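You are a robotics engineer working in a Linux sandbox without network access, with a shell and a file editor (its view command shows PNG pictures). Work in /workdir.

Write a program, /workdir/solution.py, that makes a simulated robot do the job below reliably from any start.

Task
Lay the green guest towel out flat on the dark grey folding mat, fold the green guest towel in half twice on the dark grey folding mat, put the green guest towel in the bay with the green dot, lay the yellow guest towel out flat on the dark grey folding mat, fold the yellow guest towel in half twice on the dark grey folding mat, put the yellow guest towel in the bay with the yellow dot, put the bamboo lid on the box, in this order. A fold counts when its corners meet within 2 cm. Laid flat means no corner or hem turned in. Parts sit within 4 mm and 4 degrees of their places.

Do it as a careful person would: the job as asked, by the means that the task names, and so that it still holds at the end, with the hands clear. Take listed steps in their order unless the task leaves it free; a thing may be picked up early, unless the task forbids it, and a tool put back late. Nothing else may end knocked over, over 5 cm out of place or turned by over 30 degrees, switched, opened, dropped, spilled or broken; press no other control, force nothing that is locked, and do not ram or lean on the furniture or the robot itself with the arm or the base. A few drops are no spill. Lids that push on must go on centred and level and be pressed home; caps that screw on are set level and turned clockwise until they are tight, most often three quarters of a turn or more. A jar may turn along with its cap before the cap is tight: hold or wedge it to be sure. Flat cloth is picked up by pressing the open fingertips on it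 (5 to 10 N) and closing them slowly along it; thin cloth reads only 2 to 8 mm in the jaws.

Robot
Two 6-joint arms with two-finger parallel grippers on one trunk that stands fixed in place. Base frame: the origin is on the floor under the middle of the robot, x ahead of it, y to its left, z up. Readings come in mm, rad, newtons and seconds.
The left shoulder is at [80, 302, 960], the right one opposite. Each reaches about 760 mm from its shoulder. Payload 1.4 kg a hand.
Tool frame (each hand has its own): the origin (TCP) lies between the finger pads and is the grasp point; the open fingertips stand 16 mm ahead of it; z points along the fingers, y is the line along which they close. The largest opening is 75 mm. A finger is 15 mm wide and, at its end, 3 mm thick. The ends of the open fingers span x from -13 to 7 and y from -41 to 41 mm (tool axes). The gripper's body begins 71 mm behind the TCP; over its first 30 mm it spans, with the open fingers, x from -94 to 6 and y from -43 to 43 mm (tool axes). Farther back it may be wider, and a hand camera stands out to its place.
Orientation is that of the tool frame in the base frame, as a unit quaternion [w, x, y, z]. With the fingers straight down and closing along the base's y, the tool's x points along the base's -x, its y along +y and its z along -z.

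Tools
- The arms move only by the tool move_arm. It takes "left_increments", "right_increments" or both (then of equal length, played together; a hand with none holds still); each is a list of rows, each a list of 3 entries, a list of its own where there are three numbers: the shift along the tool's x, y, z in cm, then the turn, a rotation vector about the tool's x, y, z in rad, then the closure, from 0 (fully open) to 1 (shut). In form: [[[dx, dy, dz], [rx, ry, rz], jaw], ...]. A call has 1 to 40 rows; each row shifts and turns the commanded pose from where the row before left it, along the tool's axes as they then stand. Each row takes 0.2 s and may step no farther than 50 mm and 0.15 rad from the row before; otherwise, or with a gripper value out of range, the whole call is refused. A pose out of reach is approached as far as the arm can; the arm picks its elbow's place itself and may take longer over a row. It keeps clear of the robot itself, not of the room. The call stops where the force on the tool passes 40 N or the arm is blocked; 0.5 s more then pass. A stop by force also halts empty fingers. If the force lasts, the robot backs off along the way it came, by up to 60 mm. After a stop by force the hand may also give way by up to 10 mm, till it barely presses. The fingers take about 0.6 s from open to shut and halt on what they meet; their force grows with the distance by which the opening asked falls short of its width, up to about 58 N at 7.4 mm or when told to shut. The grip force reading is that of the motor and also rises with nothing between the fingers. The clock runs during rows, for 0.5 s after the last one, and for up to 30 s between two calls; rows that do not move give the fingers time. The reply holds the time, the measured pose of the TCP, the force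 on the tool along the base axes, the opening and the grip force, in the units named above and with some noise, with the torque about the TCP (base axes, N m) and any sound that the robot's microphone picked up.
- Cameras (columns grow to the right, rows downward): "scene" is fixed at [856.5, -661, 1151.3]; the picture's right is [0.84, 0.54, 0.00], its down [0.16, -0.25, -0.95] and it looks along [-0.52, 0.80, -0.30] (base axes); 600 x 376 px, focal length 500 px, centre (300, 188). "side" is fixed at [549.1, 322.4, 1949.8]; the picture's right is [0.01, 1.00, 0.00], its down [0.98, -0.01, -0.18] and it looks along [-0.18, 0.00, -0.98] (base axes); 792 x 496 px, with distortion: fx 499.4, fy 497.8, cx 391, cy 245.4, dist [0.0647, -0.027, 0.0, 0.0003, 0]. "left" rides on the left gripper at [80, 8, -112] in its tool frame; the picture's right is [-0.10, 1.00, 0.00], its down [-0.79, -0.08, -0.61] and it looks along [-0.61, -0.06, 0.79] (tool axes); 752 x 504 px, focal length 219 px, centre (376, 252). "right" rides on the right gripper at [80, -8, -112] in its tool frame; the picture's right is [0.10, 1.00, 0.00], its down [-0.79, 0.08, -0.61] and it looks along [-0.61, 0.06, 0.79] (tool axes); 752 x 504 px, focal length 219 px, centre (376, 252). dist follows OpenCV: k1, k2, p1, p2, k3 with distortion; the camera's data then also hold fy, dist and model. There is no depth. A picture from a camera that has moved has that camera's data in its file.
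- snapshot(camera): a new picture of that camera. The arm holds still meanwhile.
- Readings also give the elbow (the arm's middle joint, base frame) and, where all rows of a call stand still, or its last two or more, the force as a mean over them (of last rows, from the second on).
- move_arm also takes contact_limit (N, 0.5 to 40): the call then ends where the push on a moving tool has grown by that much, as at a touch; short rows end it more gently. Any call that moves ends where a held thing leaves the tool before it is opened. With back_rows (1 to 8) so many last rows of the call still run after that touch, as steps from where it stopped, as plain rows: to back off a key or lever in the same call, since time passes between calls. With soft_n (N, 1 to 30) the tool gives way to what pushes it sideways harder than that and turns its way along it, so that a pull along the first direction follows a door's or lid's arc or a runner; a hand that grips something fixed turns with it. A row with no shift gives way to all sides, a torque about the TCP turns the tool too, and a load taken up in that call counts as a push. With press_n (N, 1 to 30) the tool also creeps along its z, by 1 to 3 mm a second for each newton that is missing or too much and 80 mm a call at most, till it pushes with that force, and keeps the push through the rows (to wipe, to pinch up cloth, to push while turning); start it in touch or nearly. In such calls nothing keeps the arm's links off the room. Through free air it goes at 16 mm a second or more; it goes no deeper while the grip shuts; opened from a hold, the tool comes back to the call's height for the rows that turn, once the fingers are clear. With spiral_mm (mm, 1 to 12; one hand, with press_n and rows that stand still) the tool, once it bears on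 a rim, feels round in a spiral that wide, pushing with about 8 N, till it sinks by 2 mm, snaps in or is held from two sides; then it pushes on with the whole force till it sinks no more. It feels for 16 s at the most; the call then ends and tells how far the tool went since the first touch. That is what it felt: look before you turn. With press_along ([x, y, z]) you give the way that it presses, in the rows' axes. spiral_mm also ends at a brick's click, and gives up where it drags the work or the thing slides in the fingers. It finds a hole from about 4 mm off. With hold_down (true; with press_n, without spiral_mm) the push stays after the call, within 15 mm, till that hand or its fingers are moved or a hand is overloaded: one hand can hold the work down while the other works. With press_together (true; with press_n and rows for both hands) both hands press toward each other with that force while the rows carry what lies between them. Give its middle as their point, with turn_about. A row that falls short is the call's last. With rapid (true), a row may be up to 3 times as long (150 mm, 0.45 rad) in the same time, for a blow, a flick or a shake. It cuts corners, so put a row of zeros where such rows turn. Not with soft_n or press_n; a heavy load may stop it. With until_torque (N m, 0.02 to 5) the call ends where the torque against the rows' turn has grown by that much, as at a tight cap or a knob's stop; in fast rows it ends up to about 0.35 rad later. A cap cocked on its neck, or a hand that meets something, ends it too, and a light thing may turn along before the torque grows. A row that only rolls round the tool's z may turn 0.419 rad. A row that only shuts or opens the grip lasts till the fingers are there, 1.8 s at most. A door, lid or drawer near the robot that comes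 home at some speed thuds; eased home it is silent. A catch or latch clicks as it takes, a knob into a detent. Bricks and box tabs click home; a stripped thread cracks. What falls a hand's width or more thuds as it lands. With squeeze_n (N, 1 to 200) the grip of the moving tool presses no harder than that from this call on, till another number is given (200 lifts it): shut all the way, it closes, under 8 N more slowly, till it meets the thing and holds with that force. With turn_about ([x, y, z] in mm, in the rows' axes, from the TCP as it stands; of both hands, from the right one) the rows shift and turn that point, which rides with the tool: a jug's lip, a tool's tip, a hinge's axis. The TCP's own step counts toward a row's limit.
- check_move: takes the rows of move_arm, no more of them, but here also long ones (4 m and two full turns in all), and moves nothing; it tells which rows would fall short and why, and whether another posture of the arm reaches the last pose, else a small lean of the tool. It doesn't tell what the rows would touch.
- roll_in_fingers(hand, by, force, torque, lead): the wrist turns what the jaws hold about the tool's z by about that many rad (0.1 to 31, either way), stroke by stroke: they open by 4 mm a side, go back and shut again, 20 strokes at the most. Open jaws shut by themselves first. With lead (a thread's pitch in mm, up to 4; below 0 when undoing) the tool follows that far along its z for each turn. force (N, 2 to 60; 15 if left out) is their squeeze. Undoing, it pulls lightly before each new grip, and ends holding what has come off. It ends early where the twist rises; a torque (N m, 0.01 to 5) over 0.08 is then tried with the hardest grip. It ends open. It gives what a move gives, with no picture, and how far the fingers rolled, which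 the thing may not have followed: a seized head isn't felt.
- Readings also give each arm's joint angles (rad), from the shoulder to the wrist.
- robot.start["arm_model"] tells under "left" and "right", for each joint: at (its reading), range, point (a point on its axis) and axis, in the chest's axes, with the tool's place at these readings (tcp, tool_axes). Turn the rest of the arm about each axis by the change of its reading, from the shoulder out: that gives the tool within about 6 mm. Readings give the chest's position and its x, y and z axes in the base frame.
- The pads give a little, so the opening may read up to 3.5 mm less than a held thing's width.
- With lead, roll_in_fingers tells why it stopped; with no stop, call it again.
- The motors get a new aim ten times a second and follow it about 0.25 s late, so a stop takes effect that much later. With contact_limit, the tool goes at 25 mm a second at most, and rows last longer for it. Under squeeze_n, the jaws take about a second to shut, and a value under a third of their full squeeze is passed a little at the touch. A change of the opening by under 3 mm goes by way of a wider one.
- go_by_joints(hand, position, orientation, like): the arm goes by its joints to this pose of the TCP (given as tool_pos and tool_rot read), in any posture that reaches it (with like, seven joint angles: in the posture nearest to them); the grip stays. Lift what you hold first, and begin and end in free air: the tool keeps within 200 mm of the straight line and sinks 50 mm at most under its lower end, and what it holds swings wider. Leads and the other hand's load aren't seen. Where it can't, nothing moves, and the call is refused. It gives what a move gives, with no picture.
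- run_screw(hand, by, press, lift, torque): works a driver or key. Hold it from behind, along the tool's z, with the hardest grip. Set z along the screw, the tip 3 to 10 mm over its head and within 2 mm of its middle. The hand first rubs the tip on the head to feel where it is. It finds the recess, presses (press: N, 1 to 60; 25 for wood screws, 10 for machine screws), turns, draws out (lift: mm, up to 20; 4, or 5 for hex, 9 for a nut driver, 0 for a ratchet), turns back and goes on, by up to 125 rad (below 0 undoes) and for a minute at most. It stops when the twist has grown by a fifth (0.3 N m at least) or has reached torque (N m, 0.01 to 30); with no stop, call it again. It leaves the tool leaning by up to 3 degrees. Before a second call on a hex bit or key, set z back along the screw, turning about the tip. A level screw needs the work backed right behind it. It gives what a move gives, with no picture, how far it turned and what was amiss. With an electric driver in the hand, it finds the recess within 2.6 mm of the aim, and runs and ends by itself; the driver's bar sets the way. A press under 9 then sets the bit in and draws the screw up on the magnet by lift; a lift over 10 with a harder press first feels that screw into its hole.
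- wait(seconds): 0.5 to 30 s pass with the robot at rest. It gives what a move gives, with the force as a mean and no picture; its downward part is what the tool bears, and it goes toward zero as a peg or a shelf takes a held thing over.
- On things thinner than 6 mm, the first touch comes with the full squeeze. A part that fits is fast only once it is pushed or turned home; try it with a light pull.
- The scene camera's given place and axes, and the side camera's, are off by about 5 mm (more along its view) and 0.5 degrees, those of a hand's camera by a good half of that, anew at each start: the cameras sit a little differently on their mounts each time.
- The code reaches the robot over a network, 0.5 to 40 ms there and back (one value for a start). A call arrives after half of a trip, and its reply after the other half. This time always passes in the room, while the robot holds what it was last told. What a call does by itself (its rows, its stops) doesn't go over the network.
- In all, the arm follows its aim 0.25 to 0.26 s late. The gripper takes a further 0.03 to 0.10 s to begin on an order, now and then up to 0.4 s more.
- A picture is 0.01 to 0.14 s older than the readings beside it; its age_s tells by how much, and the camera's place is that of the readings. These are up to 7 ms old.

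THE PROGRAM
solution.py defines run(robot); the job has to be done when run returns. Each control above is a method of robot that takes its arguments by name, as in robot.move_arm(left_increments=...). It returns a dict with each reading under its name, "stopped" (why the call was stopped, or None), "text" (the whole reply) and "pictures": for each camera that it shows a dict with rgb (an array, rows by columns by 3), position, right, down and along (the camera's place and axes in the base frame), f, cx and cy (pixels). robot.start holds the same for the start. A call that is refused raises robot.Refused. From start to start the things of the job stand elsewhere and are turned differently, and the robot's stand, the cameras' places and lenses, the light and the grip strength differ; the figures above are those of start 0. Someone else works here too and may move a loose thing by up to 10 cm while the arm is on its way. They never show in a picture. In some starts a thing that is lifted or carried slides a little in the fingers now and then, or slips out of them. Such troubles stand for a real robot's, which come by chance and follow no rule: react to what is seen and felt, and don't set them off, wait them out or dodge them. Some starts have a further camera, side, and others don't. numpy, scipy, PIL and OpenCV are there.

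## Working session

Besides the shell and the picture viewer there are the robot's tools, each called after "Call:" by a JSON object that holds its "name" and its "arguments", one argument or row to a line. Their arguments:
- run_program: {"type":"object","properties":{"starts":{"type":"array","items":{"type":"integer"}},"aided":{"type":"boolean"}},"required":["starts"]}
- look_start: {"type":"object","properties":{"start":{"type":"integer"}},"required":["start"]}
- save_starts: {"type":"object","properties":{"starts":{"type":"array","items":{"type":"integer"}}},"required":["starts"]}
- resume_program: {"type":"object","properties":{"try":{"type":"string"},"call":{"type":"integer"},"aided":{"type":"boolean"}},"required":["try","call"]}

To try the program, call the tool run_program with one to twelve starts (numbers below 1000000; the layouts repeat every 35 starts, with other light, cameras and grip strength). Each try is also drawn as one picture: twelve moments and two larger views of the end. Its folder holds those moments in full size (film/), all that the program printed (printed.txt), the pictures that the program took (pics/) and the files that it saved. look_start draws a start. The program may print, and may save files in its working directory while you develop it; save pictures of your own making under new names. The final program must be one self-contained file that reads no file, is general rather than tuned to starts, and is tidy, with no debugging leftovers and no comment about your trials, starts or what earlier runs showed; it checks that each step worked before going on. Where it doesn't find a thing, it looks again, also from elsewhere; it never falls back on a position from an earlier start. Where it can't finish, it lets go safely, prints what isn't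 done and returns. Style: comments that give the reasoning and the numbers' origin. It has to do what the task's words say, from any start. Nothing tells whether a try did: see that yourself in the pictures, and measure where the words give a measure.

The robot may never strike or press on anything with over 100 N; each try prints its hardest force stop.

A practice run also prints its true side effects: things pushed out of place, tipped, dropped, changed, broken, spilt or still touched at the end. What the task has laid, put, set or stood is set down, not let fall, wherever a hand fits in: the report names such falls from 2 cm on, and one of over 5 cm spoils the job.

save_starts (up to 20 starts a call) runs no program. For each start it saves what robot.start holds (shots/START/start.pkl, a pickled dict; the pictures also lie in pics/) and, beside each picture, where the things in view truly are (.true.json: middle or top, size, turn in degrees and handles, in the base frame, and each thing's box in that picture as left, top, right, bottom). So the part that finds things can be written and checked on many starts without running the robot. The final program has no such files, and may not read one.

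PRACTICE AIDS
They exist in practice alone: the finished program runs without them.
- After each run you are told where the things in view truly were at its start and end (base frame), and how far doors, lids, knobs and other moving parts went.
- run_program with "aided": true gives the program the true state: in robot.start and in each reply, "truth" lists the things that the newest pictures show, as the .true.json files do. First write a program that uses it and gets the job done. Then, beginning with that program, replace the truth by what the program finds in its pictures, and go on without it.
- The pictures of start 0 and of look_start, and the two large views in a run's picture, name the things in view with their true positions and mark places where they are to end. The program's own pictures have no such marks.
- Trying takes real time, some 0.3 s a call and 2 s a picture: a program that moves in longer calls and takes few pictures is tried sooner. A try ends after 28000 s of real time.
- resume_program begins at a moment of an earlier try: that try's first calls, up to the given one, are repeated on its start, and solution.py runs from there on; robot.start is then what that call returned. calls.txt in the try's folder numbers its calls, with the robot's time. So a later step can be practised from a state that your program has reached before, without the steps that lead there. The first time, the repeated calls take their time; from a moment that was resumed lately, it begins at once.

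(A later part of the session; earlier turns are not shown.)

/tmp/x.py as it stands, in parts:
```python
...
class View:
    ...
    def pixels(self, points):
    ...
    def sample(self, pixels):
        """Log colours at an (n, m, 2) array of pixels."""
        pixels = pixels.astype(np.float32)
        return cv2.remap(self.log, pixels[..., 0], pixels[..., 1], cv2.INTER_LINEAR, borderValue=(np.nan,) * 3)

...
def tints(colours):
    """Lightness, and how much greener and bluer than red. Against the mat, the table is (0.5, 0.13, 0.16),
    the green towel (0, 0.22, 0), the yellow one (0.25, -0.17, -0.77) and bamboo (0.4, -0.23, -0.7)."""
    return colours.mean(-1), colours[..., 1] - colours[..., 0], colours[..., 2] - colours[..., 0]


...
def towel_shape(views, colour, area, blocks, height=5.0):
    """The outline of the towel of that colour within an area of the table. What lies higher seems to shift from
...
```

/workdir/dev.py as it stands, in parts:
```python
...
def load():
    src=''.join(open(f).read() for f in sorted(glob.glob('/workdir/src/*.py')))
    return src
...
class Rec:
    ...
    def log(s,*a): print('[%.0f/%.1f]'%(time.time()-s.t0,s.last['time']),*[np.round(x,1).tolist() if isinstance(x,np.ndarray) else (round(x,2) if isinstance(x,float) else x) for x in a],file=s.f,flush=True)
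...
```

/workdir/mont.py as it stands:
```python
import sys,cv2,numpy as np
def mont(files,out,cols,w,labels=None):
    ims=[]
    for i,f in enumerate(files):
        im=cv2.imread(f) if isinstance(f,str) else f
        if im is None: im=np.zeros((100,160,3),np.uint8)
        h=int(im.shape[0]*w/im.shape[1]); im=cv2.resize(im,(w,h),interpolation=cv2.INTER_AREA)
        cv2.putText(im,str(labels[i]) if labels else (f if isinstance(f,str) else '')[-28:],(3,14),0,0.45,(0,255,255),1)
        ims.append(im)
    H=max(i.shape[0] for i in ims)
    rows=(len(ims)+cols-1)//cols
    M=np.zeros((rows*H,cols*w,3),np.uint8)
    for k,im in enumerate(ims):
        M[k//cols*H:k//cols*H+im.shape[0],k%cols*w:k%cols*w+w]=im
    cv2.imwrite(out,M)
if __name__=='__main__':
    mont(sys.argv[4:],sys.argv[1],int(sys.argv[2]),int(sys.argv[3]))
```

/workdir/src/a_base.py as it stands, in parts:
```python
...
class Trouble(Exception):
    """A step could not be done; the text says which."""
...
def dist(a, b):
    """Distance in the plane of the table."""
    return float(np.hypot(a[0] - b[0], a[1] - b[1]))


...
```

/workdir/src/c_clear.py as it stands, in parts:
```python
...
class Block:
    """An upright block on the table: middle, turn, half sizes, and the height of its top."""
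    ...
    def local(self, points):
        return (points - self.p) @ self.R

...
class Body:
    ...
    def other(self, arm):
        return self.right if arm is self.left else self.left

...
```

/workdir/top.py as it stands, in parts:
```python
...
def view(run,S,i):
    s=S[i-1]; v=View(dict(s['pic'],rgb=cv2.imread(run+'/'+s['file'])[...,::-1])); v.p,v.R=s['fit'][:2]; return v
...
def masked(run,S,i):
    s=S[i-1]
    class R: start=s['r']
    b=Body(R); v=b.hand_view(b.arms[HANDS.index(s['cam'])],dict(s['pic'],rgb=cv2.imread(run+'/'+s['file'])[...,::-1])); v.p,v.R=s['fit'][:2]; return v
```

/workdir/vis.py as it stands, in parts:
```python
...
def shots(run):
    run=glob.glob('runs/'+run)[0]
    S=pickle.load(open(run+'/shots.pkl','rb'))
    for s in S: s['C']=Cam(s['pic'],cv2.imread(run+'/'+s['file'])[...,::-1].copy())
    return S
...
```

View /workdir/view/a0.png

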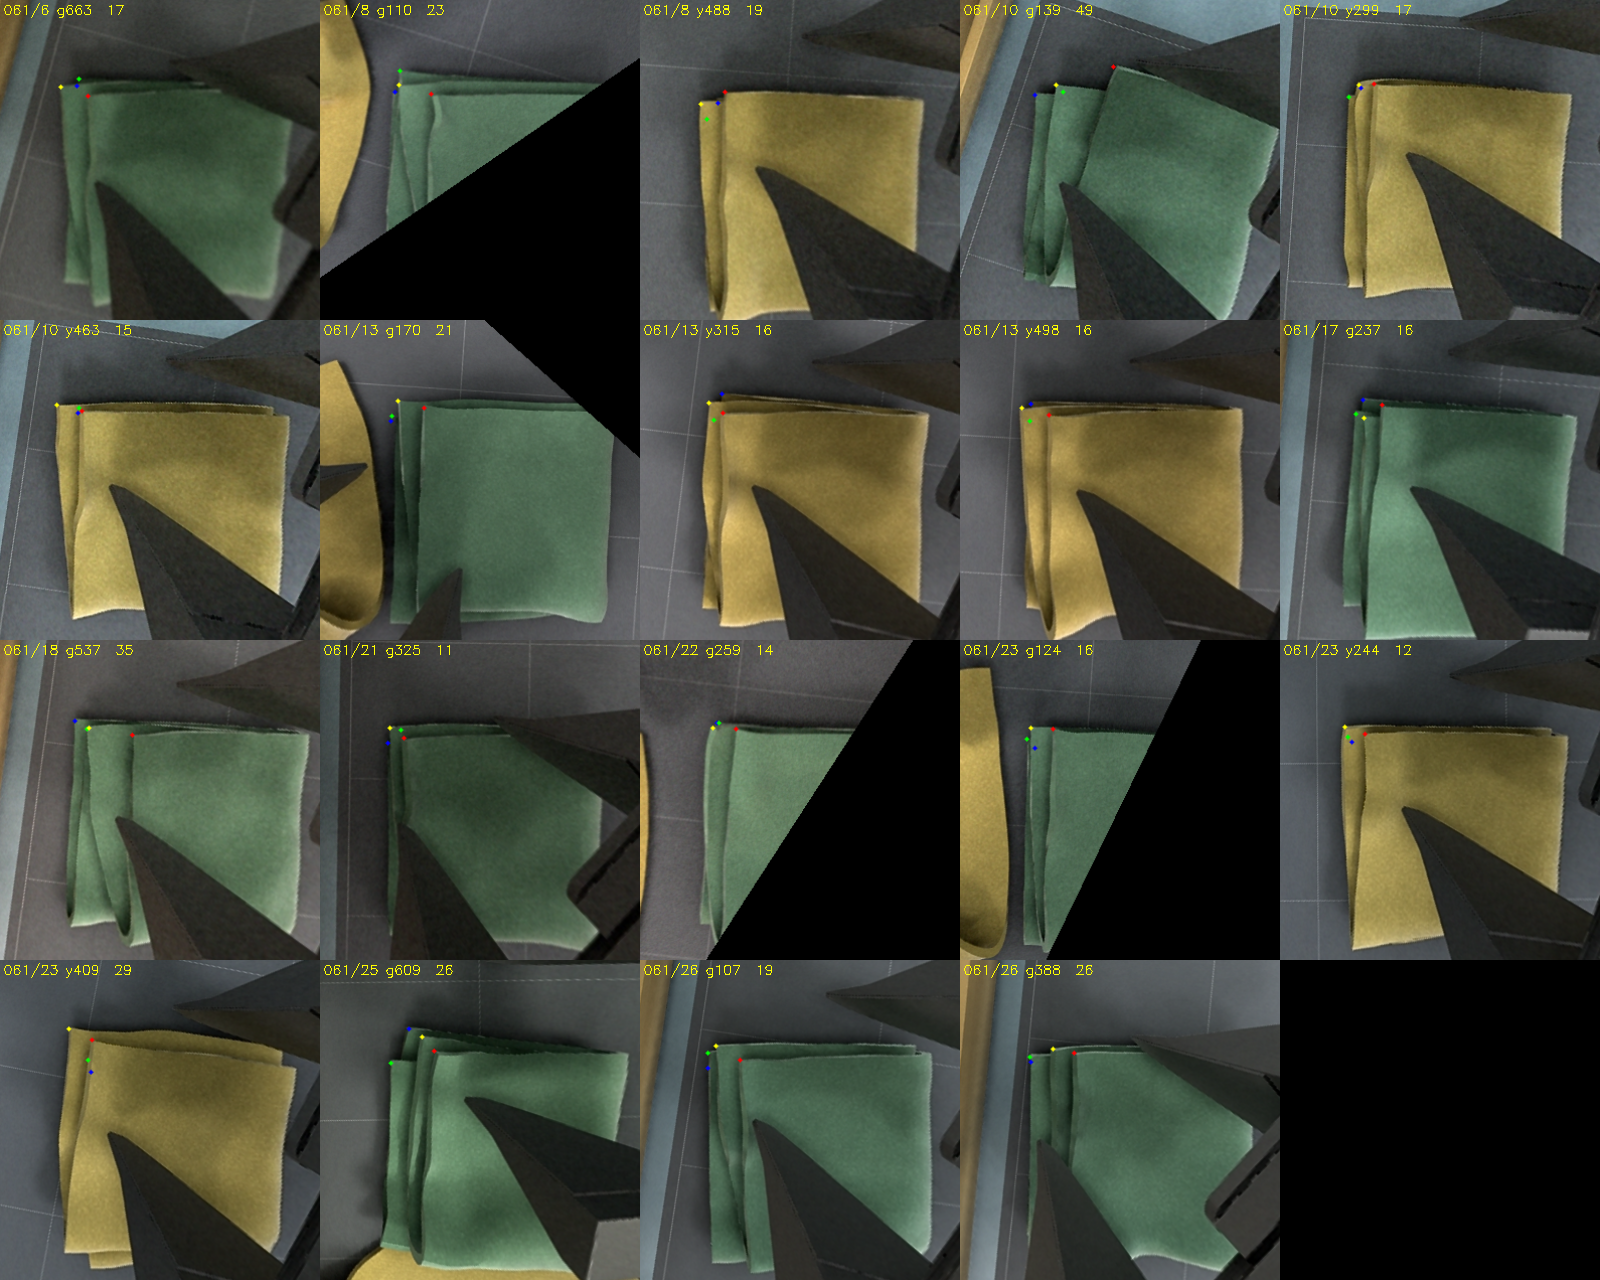

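View /workdir/view/a1.png

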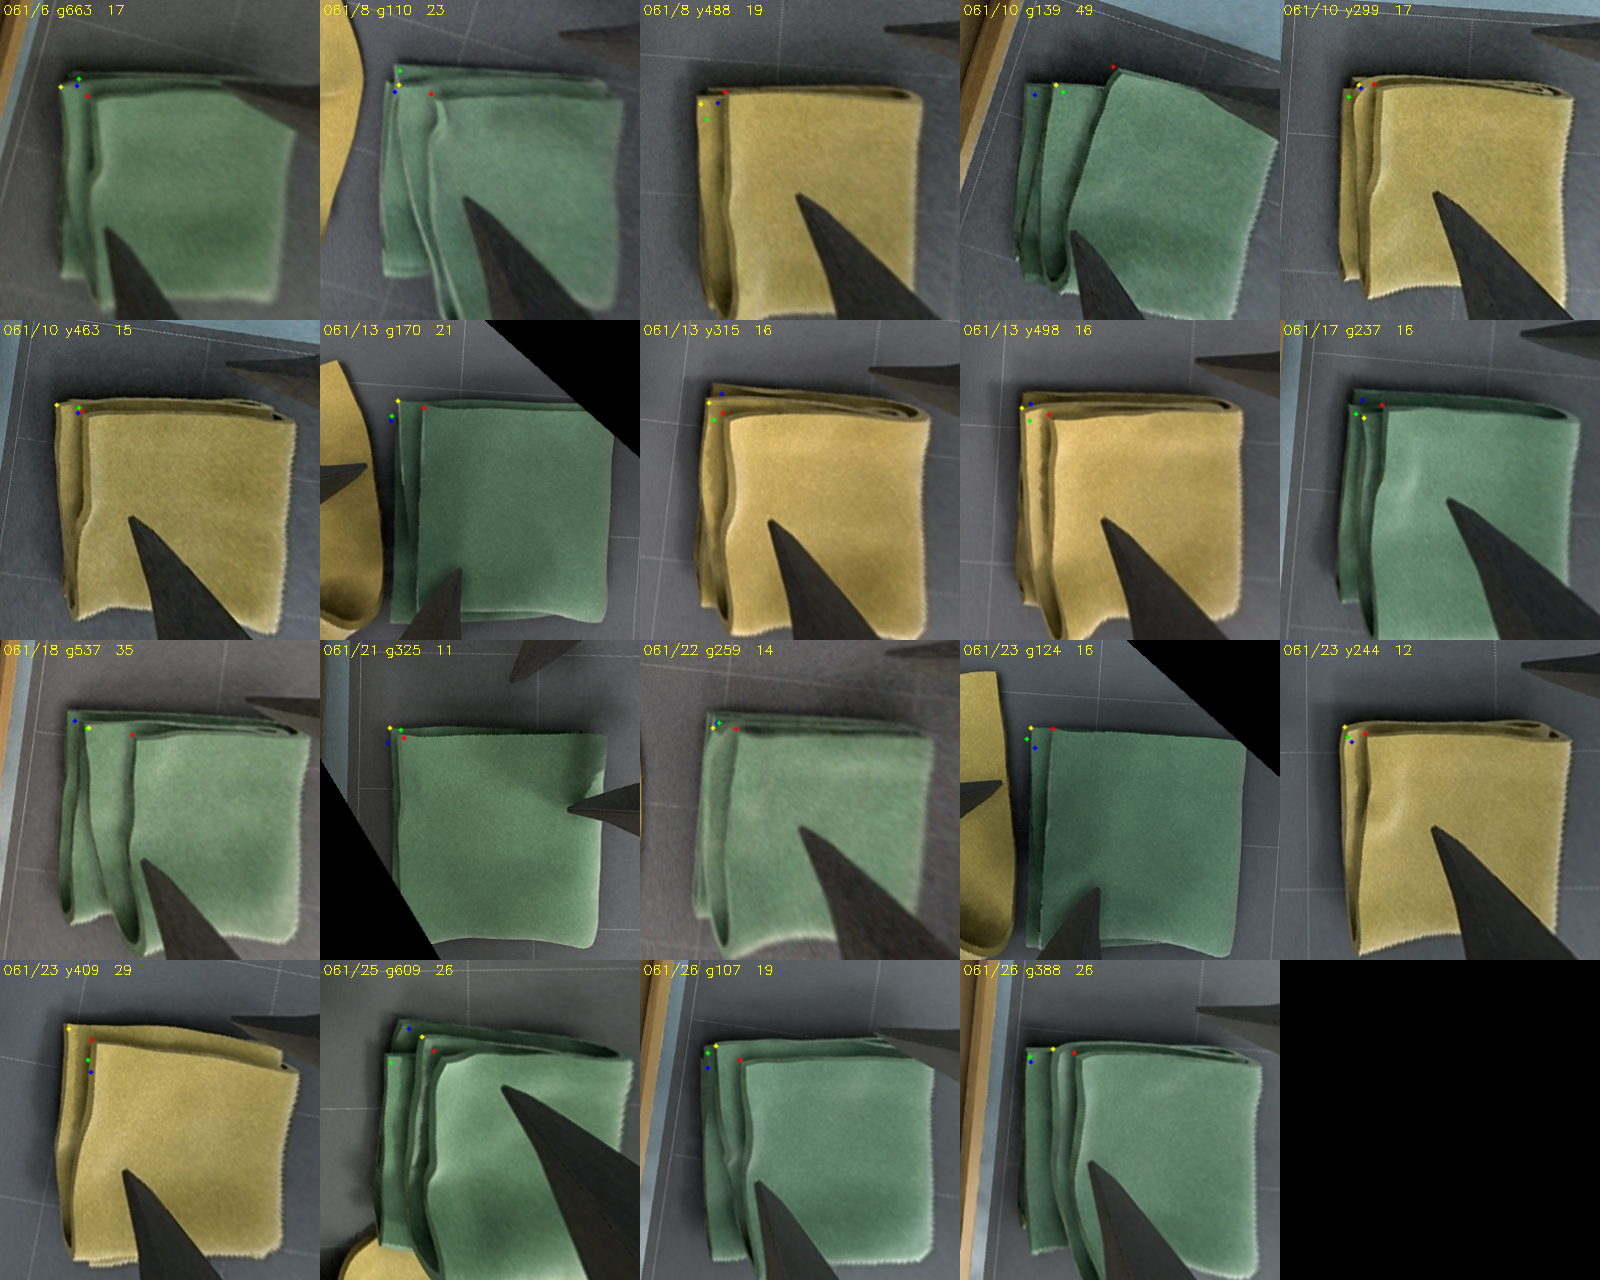

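```bash
cd /workdir; python pk.py 061 1 0 5; cp view/a.png view/a0.png
```

```text
(no output)
```

View /workdir/view/a0.png

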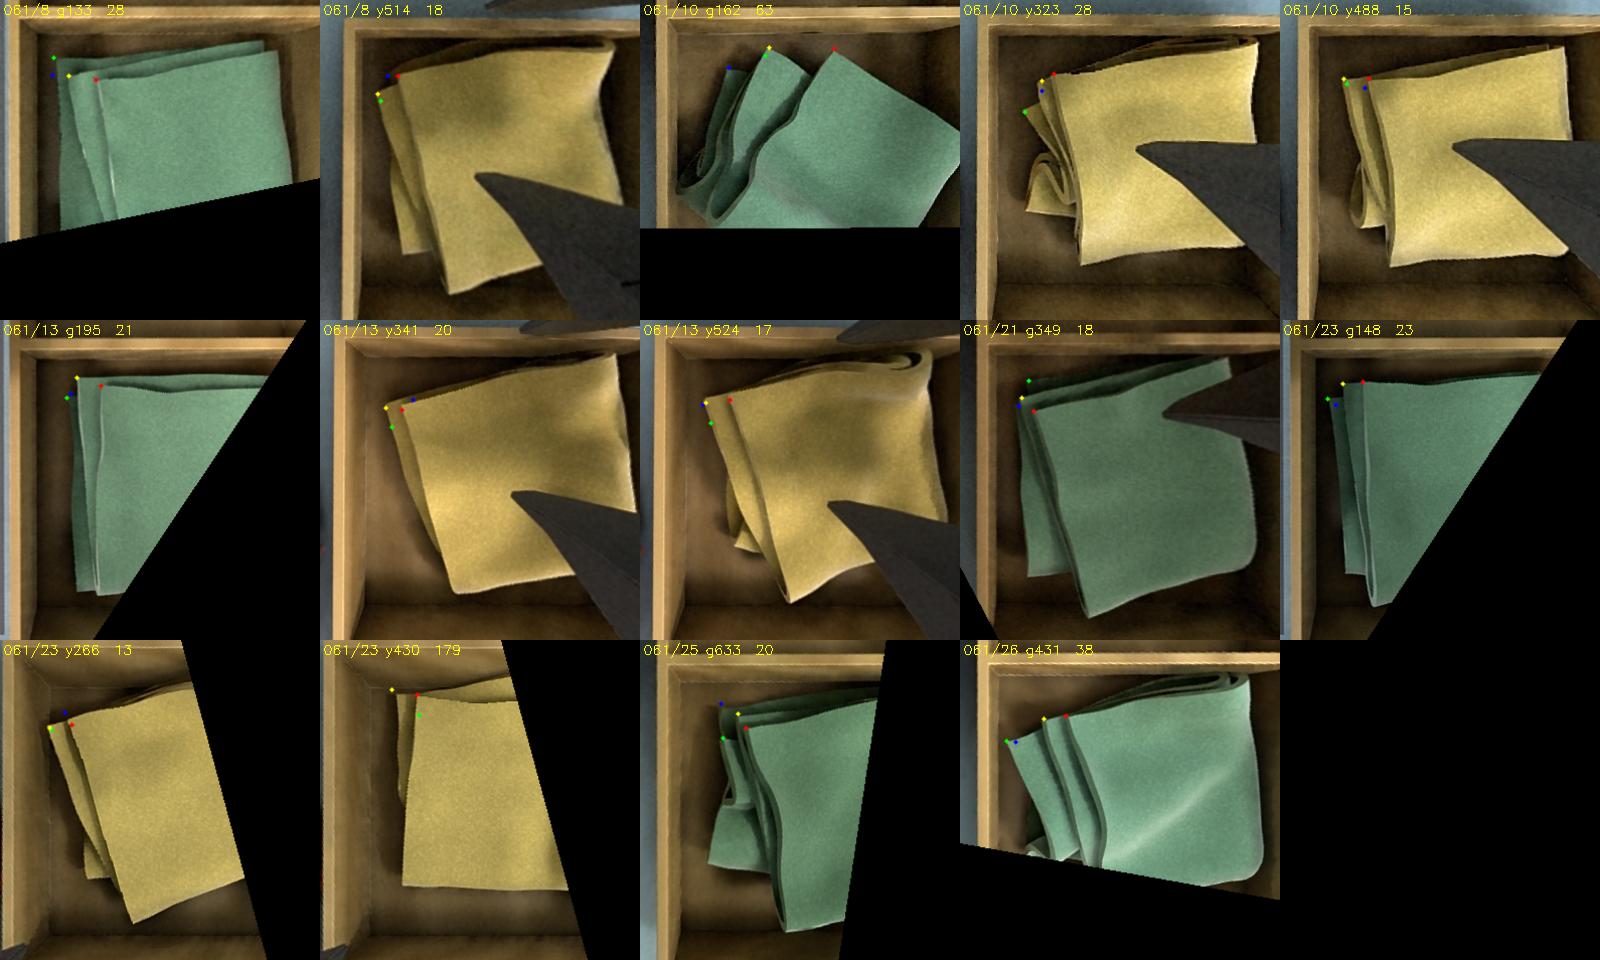

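```bash
cd /workdir; cat > mc2.py <<'E'
import re,glob,numpy as np,itertools
S={'F2':[],'stowed':[]}
for f in sorted(glob.glob('runs/061*/log.txt')):
    last=None
    for l in open(f):
        m=re.search(r'strip: (.*)',l)
        if m: st=[int(x) for x in re.findall(r'-?\d+',m[1].replace('L2-L1','').replace('L3-L4',''))]
        m=re.search(r' (F2|stowed) +e (\[.*?\]) n (\[.*?\]).*XY (\d+)',l)
        if m and int(m[4])<45 and (m[1],st)!=last and max(np.hypot(*st[:2]),np.hypot(*st[2:]))<16:
            S[m[1]].append(np.c_[eval(m[2]),eval(m[3])].astype(float)); last=(m[1],st)
def sp(P): return np.linalg.norm(P[:,:,None]-P[:,None],axis=3).max((1,2))
for k,P in S.items():
    P=np.array(P); print(k,len(P),P.mean(0).round(1).tolist(),P.std(0).round(1).tolist()); out=[]
    for s,e,n,b in itertools.product((0,2,4,6),range(0,14,2),range(-10,3,2),(-4,-2,0,2,4)):
        Q=P+np.array([(-s/2,s/2+b/2),(s/2,-s/2-b/2),(e-s/2,n+s/2-b/2),(e+s/2,n-s/2+b/2)])
        d=sp(Q); out.append((d.mean().round(1),(d>20).sum(),s,e,n,b))
    print(sp(P).mean(),sorted(out)[:8])
E
python mc2.py
cat > f1m.py <<'E'
import sys,glob,pickle
from dev import *
from top import masked
for run in sorted(glob.glob('runs/061*')):
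    if not os.path.exists(run+'/folds.pkl'): continue
    S=pickle.load(open(run+'/shots.pkl','rb'))
    for f in pickle.load(open(run+'/folds.pkl','rb')):
        if f['k']!=1: continue
        p,yaw,half=f['block']; b=Block(p,yaw,half,TABLE)
        sh=towel_shape([masked(run,S,i) for i in f['views']],f['colour'],Block(p,yaw,(110,170),TABLE),[],5)
        L=b.local(sh.outline); C=b.local(f['C']); out=[]
        for s in (1,-1):
            A=C[C[:,1]*s>0]; A=A[np.argsort(A[:,2])]
            band=L[(L[:,1]*s>half[1]-45)&(L[:,1]*s<half[1]-15)]
            w=np.median(band[band[:,0]>0,0])-np.median(band[band[:,0]<0,0])
            out+=['dn %3d de %3d w %.1f'%((A[-1]-A[0])[0],s*(A[-1]-A[0])[1],w),'|']
        def ln(a,c): band=L[(L[:,0]>a)&(L[:,0]<c)]; return np.median(band[band[:,1]>0,1])-np.median(band[band[:,1]<0,1])
        print(run[14:],f['colour'][0],*out,'len hem %.1f crease %.1f'%(ln(half[0]-40,half[0]-15),ln(15-half[0],40-half[0])),(half*2).round(1))
E
python f1m.py
```

```text
F2 17 [[0.1, -0.6], [-0.1, 0.6], [0.9, 4.8], [-14.1, 2.6]] [[2.2, 3.4], [2.2, 3.4], [7.0, 6.9], [9.0, 7.0]]
20.75200676351585 [(np.float64(17.6), np.int64(4), 2, 6, -2, 2), (np.float64(17.7), np.int64(4), 4, 6, -2, 2), (np.float64(17.8), np.int64(4), 2, 6, -4, 2), (np.float64(17.8), np.int64(4), 4, 6, -4, 2), (np.float64(17.8), np.int64(4), 4, 6, -2, 0), (np.float64(17.8), np.int64(5), 4, 6, -4, 0), (np.float64(17.9), np.int64(4), 2, 6, -2, 0), (np.float64(17.9), np.int64(4), 2, 6, -2, 4)]
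stowed 10 [[-1.7, 0.9], [1.7, -0.9], [-2.9, 4.3], [-15.2, 4.7]] [[2.6, 4.7], [2.6, 4.7], [7.7, 7.1], [8.4, 8.7]]
22.10619151835292 [(np.float64(19.7), np.int64(4), 2, 6, -2, -2), (np.float64(19.8), np.int64(3), 0, 6, -2, -4), (np.float64(19.8), np.int64(3), 2, 6, -4, -2), (np.float64(19.8), np.int64(3), 2, 6, -2, -4), (np.float64(19.8), np.int64(4), 0, 6, -2, -2), (np.float64(19.8), np.int64(4), 0, 6, 0, -2), (np.float64(19.8), np.int64(5), 0, 8, -2, -2), (np.float64(19.8), np.int64(5), 2, 8, -4, -2)]
10 g dn   4 de -14 w 121.2 | dn -19 de  10 w 126.5 | len hem 266.7 crease 256.4 [126.3 261.7]
10 y dn  -5 de   8 w 129.0 | dn   0 de  -7 w 131.8 | len hem 261.8 crease 253.2 [130.  257.8]
10 y dn   1 de   2 w 132.1 | dn   1 de  -3 w 129.8 | len hem 256.4 crease 253.5 [131.4 256.7]
10 y dn   4 de  -3 w 133.7 | dn  -8 de   2 w 126.6 | len hem 258.7 crease 253.7 [130.1 255. ]
13 g dn   4 de   0 w 128.6 | dn   2 de   0 w 123.8 | len hem 257.3 crease 251.4 [129.9 255.2]
13 y dn -16 de   3 w 128.2 | dn   4 de  -4 w 117.3 | len hem 258.8 crease 253.0 [126.5 257. ]
13 y dn -12 de   1 w 126.2 | dn   1 de  -2 w 129.8 | len hem 255.8 crease 251.2 [128.1 252.4]
13 y dn  -5 de   9 w 126.4 | dn   7 de  -8 w 121.2 | len hem 263.8 crease 256.2 [126.6 259.8]
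17 g dn  -8 de   4 w 128.6 | dn -10 de  -9 w 128.7 | len hem 260.0 crease 253.8 [126.8 256.4]
18 g dn   1 de   1 w 116.4 | dn  11 de  -4 w 120.6 | len hem 258.8 crease 250.2 [127.7 256.3]
18 g dn -10 de  -1 w 128.6 | dn -10 de   1 w 127.5 | len hem 256.2 crease 254.2 [128.7 255.9]
18 g dn  -7 de  -1 w 124.1 | dn   0 de   0 w 130.0 | len hem 256.9 crease 251.9 [129.2 254.4]
21 g dn   7 de  -7 w 128.7 | dn   9 de  -6 w 130.1 | len hem 263.7 crease 252.8 [131.3 257.5]
22 g dn   5 de  -2 w 132.6 | dn   0 de   0 w 132.5 | len hem 256.7 crease 251.2 [132.4 253.4]
23 g dn   0 de  -5 w 130.2 | dn   3 de   5 w 120.4 | len hem 260.0 crease 252.2 [130.9 256.3]
23 y dn   3 de   2 w 127.2 | dn   5 de  -3 w 131.3 | len hem 259.5 crease 253.7 [131.7 254.9]
23 y dn   7 de   3 w 121.0 | dn   9 de   0 w 127.5 | len hem 257.4 crease 250.0 [127.7 254.1]
25 g dn -21 de   8 w 131.2 | dn  11 de  -9 w 120.0 | len hem 263.3 crease 252.4 [124.7 256.9]
26 g dn  10 de   0 w 130.4 | dn   7 de   0 w 127.2 | len hem 257.4 crease 253.7 [130.8 256.2]
26 g dn   3 de   1 w 123.7 | dn   5 de  -2 w 125.0 | len hem 259.5 crease 252.4 [128.4 254.9]
4 g dn  -3 de   3 w 132.0 | dn   2 de  -5 w 130.0 | len hem 262.4 crease 253.4 [132.6 255.6]
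4 g dn  -8 de   7 w 128.8 | dn   3 de  -6 w 131.2 | len hem 231.3 crease 247.6 [131.2 242.2]
6 g dn  -1 de  -6 w 131.3 | dn   0 de   6 w 125.0 | len hem 263.7 crease 254.2 [129.4 257.2]
6 g dn  -1 de  -2 w 130.0 | dn   1 de   3 w 126.2 | len hem 259.8 crease 256.2 [131.5 257.6]
6 g dn   2 de   1 w 131.3 | dn   2 de   0 w 131.4 | len hem 257.5 crease 254.6 [132.3 255.6]
8 g dn   3 de   2 w 125.0 | dn  12 de   0 w 123.0 | len hem 257.6 crease 253.1 [127.9 256.1]
8 y dn  -9 de   6 w 127.4 | dn  -6 de  -7 w 125.7 | len hem 261.6 crease 255.6 [126.2 259.6]
```

```bash
cd /workdir; cat > rg.py <<'E'
import re,glob,numpy as np
R=[]
for f in sorted(glob.glob('runs/061*/log.txt')):
    top=None
    for l in open(f):
        if 'VARIANT' in l: v=int('high' in l)
        if ' pinch 56' in l: w=float(re.findall(r"', ([\d.]+),",l)[0])
        if '  top  ' in l: top=[eval(x) for x in re.findall(r'\[-?\d[^\]/]*\]',l)]; lean=float(re.search(r'lean (\S+)',l)[1])
        m=re.search(r'end (left|right) way (\S+) flap (\S+) moved (\S+) z (\S+)',l)
        if m: en=m
        m=re.search(r' F2 +e (\[.*?\]) n (\[.*?\]).*XY (\d+)',l)
        if m and top and int(m[3])<45:
            e,n=eval(m[1]),eval(m[2]); tip,te,tn,tz,st,se=top; top=None
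            R.append([v,w,float(en[3]),se[0]-float(en[3]),st[0],se[1]-45,st[1],float(en[5]),lean,tz[2],np.mean(te[2:]),np.mean(tn[2:]),np.mean(e[2:]),np.mean(n[2:])])
            print(f[9:-8].ljust(9),en[1][0],np.round(R[-1],1).tolist())
R=np.array(R); names='high width flap seenE-flap seen-trueE seenN seen-trueN z lean L3z topE topN'.split()
for k,n in enumerate(names): print(n.ljust(12),'sd %.1f'%R[:,k].std(),'corr e %.2f n %.2f'%(np.corrcoef(R[:,k],R[:,-2])[0,1],np.corrcoef(R[:,k],R[:,-1])[0,1]))
print(R[:,-2:].mean(0),R[:,-2:].std(0))
E
python rg.py
```

```text
start10   r [0.0, 5.9, 35.4, 8.6, 6.0, 3.0, 4.0, 29.9, 0.4, 111.0, -5.5, 24.0, -7.5, 5.0]
start10   r [1.0, 6.2, 36.0, 7.0, -1.0, -8.0, -1.0, 27.4, 0.5, 103.0, -18.0, 21.0, 5.5, 1.5]
start10   r [0.0, 4.7, 34.5, 2.5, -1.0, 2.0, 4.0, 29.4, 0.4, 103.0, -12.5, 24.0, -20.5, 14.5]
start13   l [0.0, 7.5, 35.9, -1.9, -1.0, 7.0, 5.0, 27.8, 0.3, 107.0, -5.5, 24.0, -11.5, 8.0]
start13   r [1.0, 7.0, 33.6, 9.4, -0.0, -6.0, -1.0, 29.0, 0.5, 110.0, -13.5, 15.5, 1.0, 0.0]
start13   r [0.0, 7.7, 36.6, 7.4, 1.0, -4.0, -2.0, 29.1, 0.4, 112.0, -8.5, 25.5, -3.0, 0.0]
start17   l [0.0, 6.3, 42.9, 9.1, 5.0, -7.0, 1.0, 30.4, 0.3, 101.0, -15.5, 28.5, -8.5, -3.0]
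start18   r [1.0, 4.0, 34.9, 22.1, 3.0, -5.0, -1.0, 31.2, 0.5, 107.0, -7.5, 15.5, -17.5, -4.0]
start21   r [0.0, 5.7, 36.1, 2.9, 3.0, 3.0, 1.0, 27.6, 0.3, 115.0, 1.0, 23.5, -1.5, 2.0]
start22   r [1.0, 6.9, 40.8, 1.2, -1.0, 3.0, 7.0, 29.3, 0.4, 85.0, -3.0, 28.0, -4.0, -3.0]
start23   l [0.0, 5.7, 35.3, 9.7, 2.0, 2.0, 5.0, 27.0, 0.3, 115.0, 3.5, 25.0, -6.5, 9.5]
start23   l [1.0, 7.3, 41.3, -1.3, 1.0, 7.0, 12.0, 29.2, 0.4, 94.0, -13.0, 26.5, -3.0, 5.5]
start23   r [0.0, 8.1, 33.6, 8.4, 3.0, -4.0, -1.0, 28.4, 0.4, 106.0, -14.5, 24.5, 6.0, 19.0]
start25   l [0.0, 7.4, 40.0, -6.0, -7.0, 5.0, 7.0, 30.2, 0.2, 86.0, -20.0, 21.5, -17.0, 1.0]
start26   r [1.0, 9.0, 35.7, 14.3, 1.0, -2.0, 8.0, 29.8, 0.5, 110.0, -18.0, 12.5, -12.0, 5.0]
start26   r [0.0, 8.6, 33.0, 6.0, 2.0, -2.0, 6.0, 28.5, 0.3, 111.0, -16.0, 22.0, -19.5, 5.0]
start6    r [1.0, 8.4, 35.1, 11.9, 0.0, -11.0, -0.0, 30.2, 0.5, 109.0, -15.0, 11.0, 2.0, -5.0]
start8    l [1.0, 7.6, 36.0, 13.0, -3.0, -1.0, 9.0, 27.6, 0.5, 105.0, -6.0, 15.0, -10.5, -5.0]
start8    r [0.0, 5.3, 35.2, 10.8, 5.0, -3.0, -1.0, 28.1, 0.4, 122.0, -6.5, 26.0, -0.5, 7.5]
high         sd 0.5 corr e 0.21 n -0.53
width        sd 1.3 corr e 0.14 n -0.04
flap         sd 2.7 corr e -0.02 n -0.37
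seenE-flap   sd 6.4 corr e 0.06 n -0.25
seen-trueE   sd 3.0 corr e 0.23 n 0.19
seenN        sd 5.0 corr e -0.37 n 0.33
seen-trueN   sd 4.1 corr e -0.44 n 0.02
z            sd 1.2 corr e -0.35 n -0.35
lean         sd 0.1 corr e 0.35 n -0.32
L3z          sd 9.1 corr e 0.18 n 0.22
topE         sd 6.5 corr e 0.07 n 0.01
topN         sd 5.1 corr e 0.07 n 0.38
[-6.76315789  3.34210526] [7.91960994 6.34958066]
```

```bash
cd /workdir; cat > det.py <<'E'
from dev import *
class Closeup:
    """The open corner of a folded towel in one picture. Its coordinates (mm) run toward the hems and the open end."""
    CELL, BACK, AHEAD = 0.5, 100.0, 45.0

    def __init__(self, view, colour, corner, hems, end, boxed):
        self.view, self.origin, self.axes = view, corner, np.array([hems, end])
        steps = np.arange(-self.BACK, self.AHEAD, self.CELL)
        colours = view.sample(view.pixels(corner + steps[:, None, None] * hems + steps[:, None] * end))
        self.light = cv2.GaussianBlur(colours.mean(2), (0, 0), 0.6 / self.CELL)
        smooth = cv2.GaussianBlur(colours, (0, 0), 0.8 / self.CELL)
        middle = (steps > -60) & (steps < -30)
        own = np.nanmedian(smooth[np.ix_(middle, middle)], (0, 1))
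        light, greener, bluer = tints(smooth - own)
        self.tints=light,greener,bluer
        if colour == "green":
            cover = np.minimum(greener, greener - bluer) > -0.13
        elif boxed:
            cover = (greener > -0.06) & (bluer < 0.35)
        else:
            cover = bluer < 0.42
        labels = ndimage.label(ndimage.binary_opening(cover, iterations=3))[0]
        self.mask = ndimage.binary_fill_holes(labels == np.bincount(labels[np.ix_(middle, middle)].ravel(), minlength=2)[1:].argmax() + 1)
if __name__=='__main__':
  from mont import mont
  from top import masked
  ims=[];lab=[]
  for run in sorted(glob.glob('runs/061*'),key=lambda d:int(d.split('start')[1])):
    if not os.path.exists(run+'/peeks.pkl'): continue
    S=pickle.load(open(run+'/shots.pkl','rb'))
    for f in pickle.load(open(run+'/peeks.pkl','rb')):
        if f['floor']==TABLE or f['colour']=='green' or not f['views']: continue
        c=Closeup(masked(run,S,f['views'][0]),f['colour'],at(f['corner'],f['floor']+26),f['N'],f['E'],True)
        l,g,b=[np.nan_to_num(x) for x in c.tints]
        for im in (128+l*100,128+g*700,128+b*400,c.mask*255): ims.append(cv2.cvtColor(np.uint8(np.clip(im,0,255)),cv2.COLOR_GRAY2BGR)); lab.append(run[14:])
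  mont(ims,'view/a.png',8,200,lab)
E
python det.py
```

```text
(no output)
```

View /workdir/view/a.png

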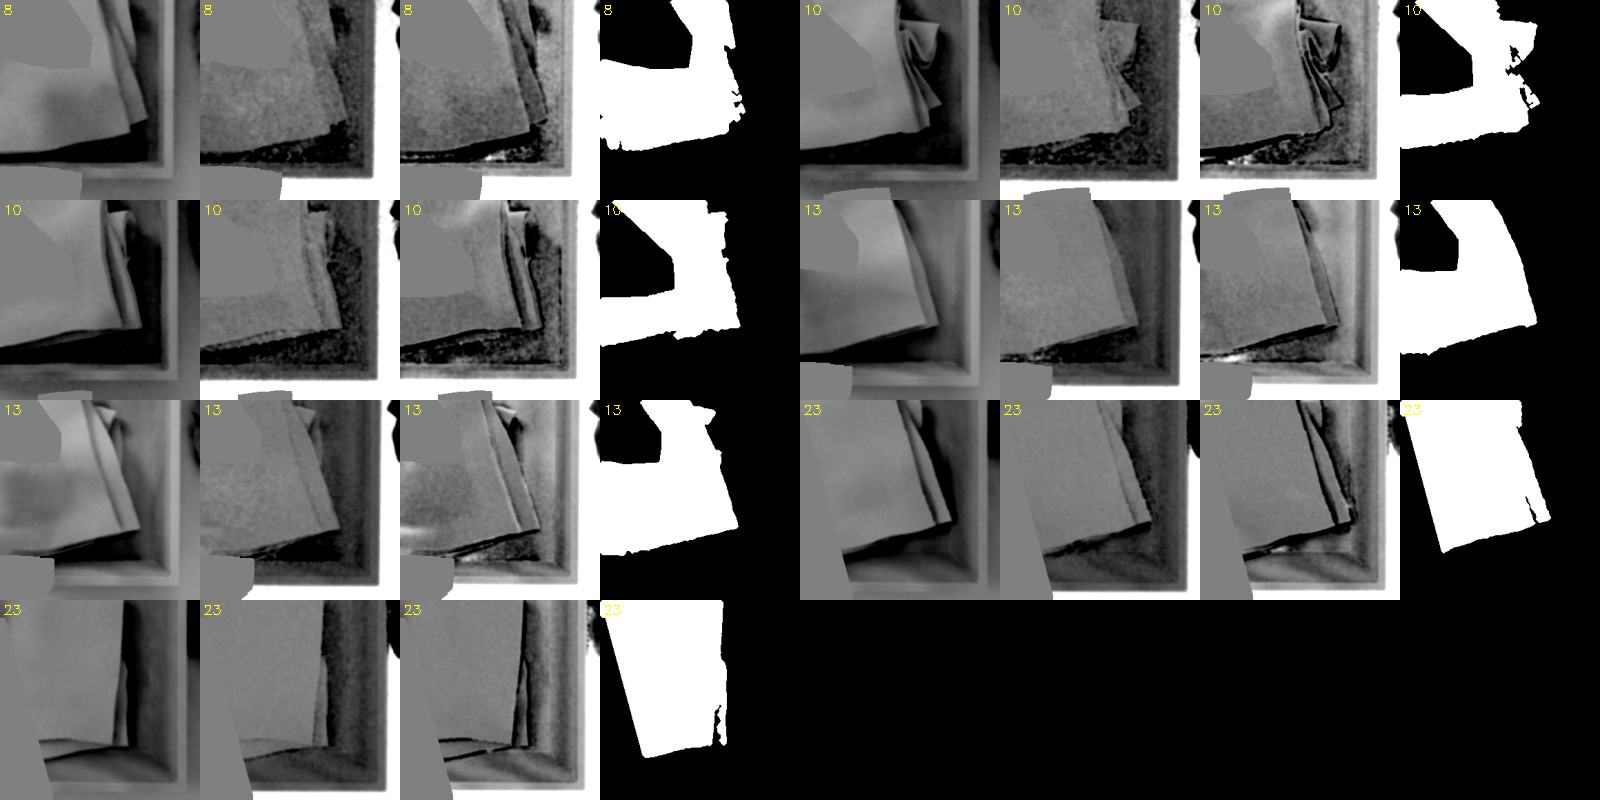

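```bash
cd /workdir; grep -h -B0 -E "pinch 66|stowed " runs/061*/log.txt | cut -c1-150; cat > det.py <<'E'
from dev import *
class Closeup:
    """The open corner of a folded towel in one picture. Its coordinates (mm) run toward the hems and the open end."""

    STEPS = np.arange(-100, 45, 0.5)

    def __init__(self, view, colour, origin, hems, end, boxed=False):
        self.view, self.origin, self.axes = view, origin, np.array([hems, end])
        colours = view.sample(view.pixels(origin + self.STEPS[:, None, None] * hems + self.STEPS[:, None] * end))
        self.seen = np.isfinite(colours[..., 0])
        middle = np.ix_(*[np.abs(self.STEPS + 42) < 15] * 2)
        colours = np.nan_to_num(colours - np.nanmedian(colours[middle], (0, 1)))
        self.light = cv2.GaussianBlur(colours.mean(2), (0, 0), 1.2)
        _, greener, bluer = tints(cv2.GaussianBlur(colours, (0, 0), 1.8))
        # Halfway to the background's tint. Bamboo is redder than the yellow towel; its shaded layers are less blue.
        cover = (np.minimum(greener, greener - bluer) > -0.12 if colour == "green" else
                 greener - 0.25 * bluer > -0.06 if boxed else bluer < 0.42)
        labels = ndimage.label(ndimage.binary_opening(cover & self.seen, iterations=3))[0]
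        self.mask = ndimage.binary_fill_holes(labels == np.bincount(labels[middle].ravel(), minlength=2)[1:].argmax() + 1)

    def read(self, image, points):
        return ndimage.map_coordinates(image, np.moveaxis((points - self.STEPS[0]) * 2, -1, 0), order=1, mode="nearest")

    def top_edge(self, axis, first, last):
        """The innermost line across which it gets darker outward along that axis, between two places on the other.
        Returns its offset at 0 and its slope."""
        offsets, slopes, along = np.arange(-55, 35, 0.5), np.linspace(-0.5, 0.5, 21), np.linspace(first, last, 24)
        across = offsets[:, None, None] + slopes[:, None] * (along - along.mean())
        points = np.stack(np.broadcast_arrays(across, along)[::1 - 2 * axis], -1)
        light = self.read(np.where(self.mask, self.light, self.light - 0.3), points)
        steps = ndimage.maximum_filter1d(light[:-6] - light[6:], 3, axis=0)
        strength = np.percentile(steps, 30, axis=2)
        best = strength.max(1)
        clear = np.flatnonzero((best > TH) & (best == ndimage.maximum_filter1d(best, 9)))
        if not len(clear):
            raise Trouble("the towel's top layer cannot be made out")
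        self.dbg=getattr(self,'dbg',[])+[(best[:max(clear[0]-6,1)].max().round(2),best[clear[0]].round(2))]
        slope = slopes[strength[clear[0]].argmax()]
        return offsets[clear[0] + 3] - slope * along.mean(), slope

    def top_corner(self):
        corner = vec(0, -25)
        for axis in (0, 1, 0, 1):
            offset, slope = self.top_edge(axis, corner[1 - axis] - 30, corner[1 - axis] - 4)
            corner[axis] = offset + slope * corner[1 - axis]
        return corner

    def tips(self):
        """The points of the outline that jut out toward the hems and the end."""
        contour = max(cv2.findContours(np.uint8(self.mask), cv2.RETR_EXTERNAL, cv2.CHAIN_APPROX_NONE)[0], key=len)
        points = ndimage.gaussian_filter1d(contour[:, 0, ::-1] / 2 + self.STEPS[0], 1.5, axis=0, mode="wrap")
        sides = [np.roll(points, way, 0) - points for way in (-10, 10)]
        jut = -sum(side / np.maximum(np.linalg.norm(side, axis=1, keepdims=True), 0.1) for side in sides)
        sharp = np.linalg.norm(jut, axis=1)
        clear = self.read(ndimage.minimum_filter(np.float32(self.seen), 15), points) > 0.9
        convex = self.read(np.float32(self.mask), points - 2 * jut) > 0.5
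        return points[(sharp > 0.85) & (sharp == ndimage.maximum_filter1d(sharp, 15, mode="wrap")) & convex & clear
                      & (jut.sum(1) > 1.15 * sharp) & (points > -60).all(1)]

    def lowered(self, points, drop):
        """Where things truly are that seem to be at these points but lie lower by drop."""
        eye = self.view.p - self.origin
        return points + (points - self.axes @ eye) * drop / eye[2]

    def corners(self, drop):
        top = self.top_corner()
        return np.array([top] + [self.lowered(tip, drop) for tip in self.tips() if 2.5 < dist(tip, top) < 60])
TH=0.09
if __name__=='__main__':
  import sys
  from mont import mont
  from top import masked
  ims=[];lab=[]
  for run in sorted(glob.glob('runs/'+sys.argv[1]+'*'),key=lambda d:int(d.split('start')[1])):
    if not os.path.exists(run+'/peeks.pkl'): continue
    S=pickle.load(open(run+'/shots.pkl','rb')); last=None
    for f in pickle.load(open(run+'/peeks.pkl','rb')):
        boxed=f['floor']>TABLE
        if not f['views'] or (not boxed and last is not None and np.allclose(f['resting'],last)): continue
        last=f['resting']
        c=Closeup(masked(run,S,f['views'][0]),f['colour'],at(f['corner'],f['floor']+26),f['N'],f['E'],boxed)
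        P=c.corners(10); C=(f['C']-c.origin)@c.axes.T
        im=cv2.cvtColor(np.uint8(np.clip(170+c.light*140,0,255)*c.seen),cv2.COLOR_GRAY2BGR); im[~c.mask,0]=0
        im=cv2.resize(im,None,fx=2,fy=2)
        for k,p in enumerate(C): cv2.circle(im,tuple(((p[::-1]+100)*4).astype(int)),3,((255,0,0),(0,255,0),(0,255,255),(0,0,255))[k],-1)
        for k,p in enumerate(P): cv2.circle(im,tuple(((p[::-1]+100)*4).astype(int)),9,(255,0,255) if k else (0,0,255),1)
        sp=lambda C:max(dist(a,b) for a in C for b in C)
        ims.append(im[180:500,160:480]); lab.append('%s%s %d/%d'%(run[14:],f['colour'][0],sp(P),sp(C)))
        print(lab[-1].ljust(12),'B' if boxed else 'M','T err',(P[0]-C[3]).round(),' '.join('%.2f/%.2f'%x for x in c.dbg))
  mont(ims,'view/a.png',7,225,lab)
E
python det.py 061
```

```text
[561/194.7]    pinch 66.0 ('l', 8.5, 34.4)
--
[609/207.3]    stowed   e [11, -11, -13, -52] n [-4, 4, 9, 8] z [10, 16, 20, 27] XY 64 top 65
--
[1119/400.5]    pinch 66.0 ('l', 8.5, 52.2)
--
[1175/413.6]    stowed   e [-5, 5, -5, -12] n [6, -6, 12, 16] z [14, 18, 33, 34] XY 29 top 51
--
[1693/616.8]    pinch 66.0 ('l', 8.8, 59.4)
--
[1768/629.8]    stowed   e [-5, 5, 7, -8] n [-1, 1, 4, 4] z [9, 9, 28, 33] XY 15 top 48
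--
[591/206.2]    pinch 66.0 ('l', 10.1, 58.8)
--
[649/220.6]    stowed   e [-1, 1, -5, -19] n [1, -1, 11, 6] z [9, 15, 23, 27] XY 21 top 37
--
[1203/412.7]    pinch 66.0 ('l', 7.9, 58.5)
--
[1269/428.2]    stowed   e [-6, 6, 10, 0] n [8, -8, 3, 2] z [9, 9, 14, 29] XY 20 top 55
--
[1838/652.0]    pinch 66.0 ('l', 9.5, 54.9)
--
[1919/667.8]    stowed   e [2, -2, 0, -14] n [6, -6, 7, 8] z [9, 21, 29, 34] XY 18 top 59
--
[1080/360.1]    pinch 66.0 ('l', 8.4, 49.4)
--
[1130/373.1]    stowed   e [3, -3, 1, -6] n [-7, 7, -2, -11] z [12, 9, 25, 33] XY 18 top 42
--
[1119/377.6]    pinch 66.0 ('r', 10.9, 49.6)
--
[522/187.9]    pinch 66.0 ('l', 10.7, 50.6)
--
[588/202.3]    stowed   e [-3, 3, -6, -18] n [-2, 2, 11, 12] z [9, 13, 20, 28] XY 23 top 44
--
[994/346.8]    pinch 66.0 ('l', 8.6, 45.3)
--
[1052/361.6]    stowed   e [-4, 4, 5, -8] n [5, -5, -4, -2] z [9, 12, 29, 31] XY 13 top 59
--
[1633/573.5]    pinch 66.0 ('l', 7.8, 24.9)
--
[1673/587.3]    stowed   e [-82, 82, 97, 82] n [10, -10, 5, 2] z [11, 9, 14, 22] XY 179 top 69
--
[2344/792.5]    pinch 66.0 ('l', 8.3, 37.3)
--
[2381/806.0]    stowed   e [0, 0, -10, -14] n [10, -10, 4, -4] z [16, 25, 26, 36] XY 21 top 46
--
[1538/567.2]    pinch 66.0 ('l', 8.6, 47.2)
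--
[1586/580.3]    stowed   e [-2, 2, -20, -33] n [-1, 1, 13, 15] z [13, 27, 30, 31] XY 38 top 50
--
[2391/844.1]    pinch 66.0 ('r', 11.8, 46.9)
--
[496/168.0]    pinch 66.0 ('l', 10.8, 55.1)
--
[559/181.6]    stowed   e [0, 0, -10, -26] n [-5, 5, -6, -8] z [9, 13, 20, 29] XY 28 top 42
--
[2144/681.1]    pinch 66.0 ('l', 8.7, 54.9)
--
[2203/696.1]    stowed   e [-2, 2, 4, -8] n [7, -7, -3, 7] z [9, 10, 21, 33] XY 18 top 50
6g 15/17     M T err [10.  1.] 0.09/0.10 0.01/0.74 0.06/0.43 0.05/0.12
8g 23/23     M T err [-0. -2.] 0.01/0.55 0.02/0.36 0.01/0.56 0.02/0.36
8g 23/28     B T err [1. 1.] 0.03/0.51 0.03/0.28 0.02/0.64 0.03/0.29
8y 16/19     M T err [2. 1.] 0.05/1.35 0.03/0.32 0.04/1.48 0.02/0.32
8y 16/18     B T err [2. 1.] 0.07/0.09 0.08/0.44 0.08/1.24 0.03/0.41
10g 41/49    M T err [-50.  48.] 0.07/0.14 0.04/0.35 0.03/0.11 0.05/0.64
10g 26/63    B T err [ 1. 41.] 0.02/0.13 0.45/0.84 0.06/0.93 0.03/1.67
10y 0/17     M T err [5. 1.] 0.57/0.77 0.10/0.37 0.65/0.78 0.10/0.37
10y 69/28    B T err [1. 2.] 0.05/1.39 0.12/0.51 0.07/1.86 0.07/0.49
10y 14/15    M T err [-0.  1.] 0.08/0.50 0.05/0.35 0.03/0.63 0.05/0.35
10y 33/15    B T err [ -1. -18.] 0.08/1.07 0.06/0.09 0.05/1.24 0.05/0.09
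13g 14/21    M T err [-2.  0.] 0.01/0.58 0.04/0.70 0.01/0.57 0.04/0.70
13g 20/21    B T err [ 1. -0.] 0.02/0.93 0.04/0.29 0.02/0.87 0.04/0.29
13y 0/16     M T err [0. 0.] 0.05/0.51 0.05/0.30 0.04/0.68 0.05/0.30
13y 10/20    B T err [ 2. -1.] 0.07/1.08 0.01/0.35 0.07/1.09 0.01/0.36
13y 17/16    M T err [-1. -0.] 0.08/0.75 0.03/0.34 0.06/0.78 0.03/0.35
13y 13/17    B T err [5. 1.] 0.09/1.34 0.04/0.51 0.07/1.35 0.04/0.51
17g 9/16     M T err [-1.  1.] 0.07/0.70 0.02/0.61 0.06/0.79 0.02/0.62
18g 33/35    M T err [3. 0.] 0.31/0.76 0.03/0.37 0.06/0.64 0.06/0.43
21g 7/11     M T err [2. 1.] 0.03/0.37 0.09/0.53 0.03/0.48 0.09/0.53
21g 24/18    B T err [1. 1.] 0.03/1.36 0.09/0.57 0.03/1.23 0.08/0.57
22g 13/14    M T err [3. 1.] 0.72/0.93 0.03/0.42 0.75/0.92 0.02/0.42
23g 10/16    M T err [-1.  1.] 0.13/1.08 0.03/0.40 0.02/1.02 0.03/0.39
23g 23/23    B T err [-1. -1.] 0.03/1.85 0.03/0.33 0.02/2.24 0.03/0.32
23y 13/12    M T err [ 6. -0.] 0.66/0.79 0.02/0.35 0.84/0.88 0.02/0.34
23y 16/13    B T err [3. 2.] 0.03/1.30 0.03/1.09 0.04/1.66 0.03/1.10
23y 13/29    M T err [-1.  1.] 0.02/0.09 0.00/0.32 0.03/0.47 0.01/0.39
23y 15/179   B T err [-4. -2.] 0.03/0.45 0.02/1.08 0.04/0.44 0.02/1.09
25g 25/26    M T err [0. 0.] 0.08/0.87 0.04/0.50 0.03/0.86 0.04/0.50
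25g 56/20    B T err [0. 3.] 0.03/1.06 0.03/0.59 0.02/1.04 0.11/0.60
26g 0/19     M T err [ 1. -1.] 0.05/0.58 0.02/0.41 0.04/0.59 0.02/0.42
26g 25/26    M T err [2. 1.] 0.61/0.71 0.12/0.64 0.01/0.61 0.11/0.69
26g 38/38    B T err [-0. -1.] 0.03/1.45 0.26/0.51 0.03/1.44 0.31/0.51
```

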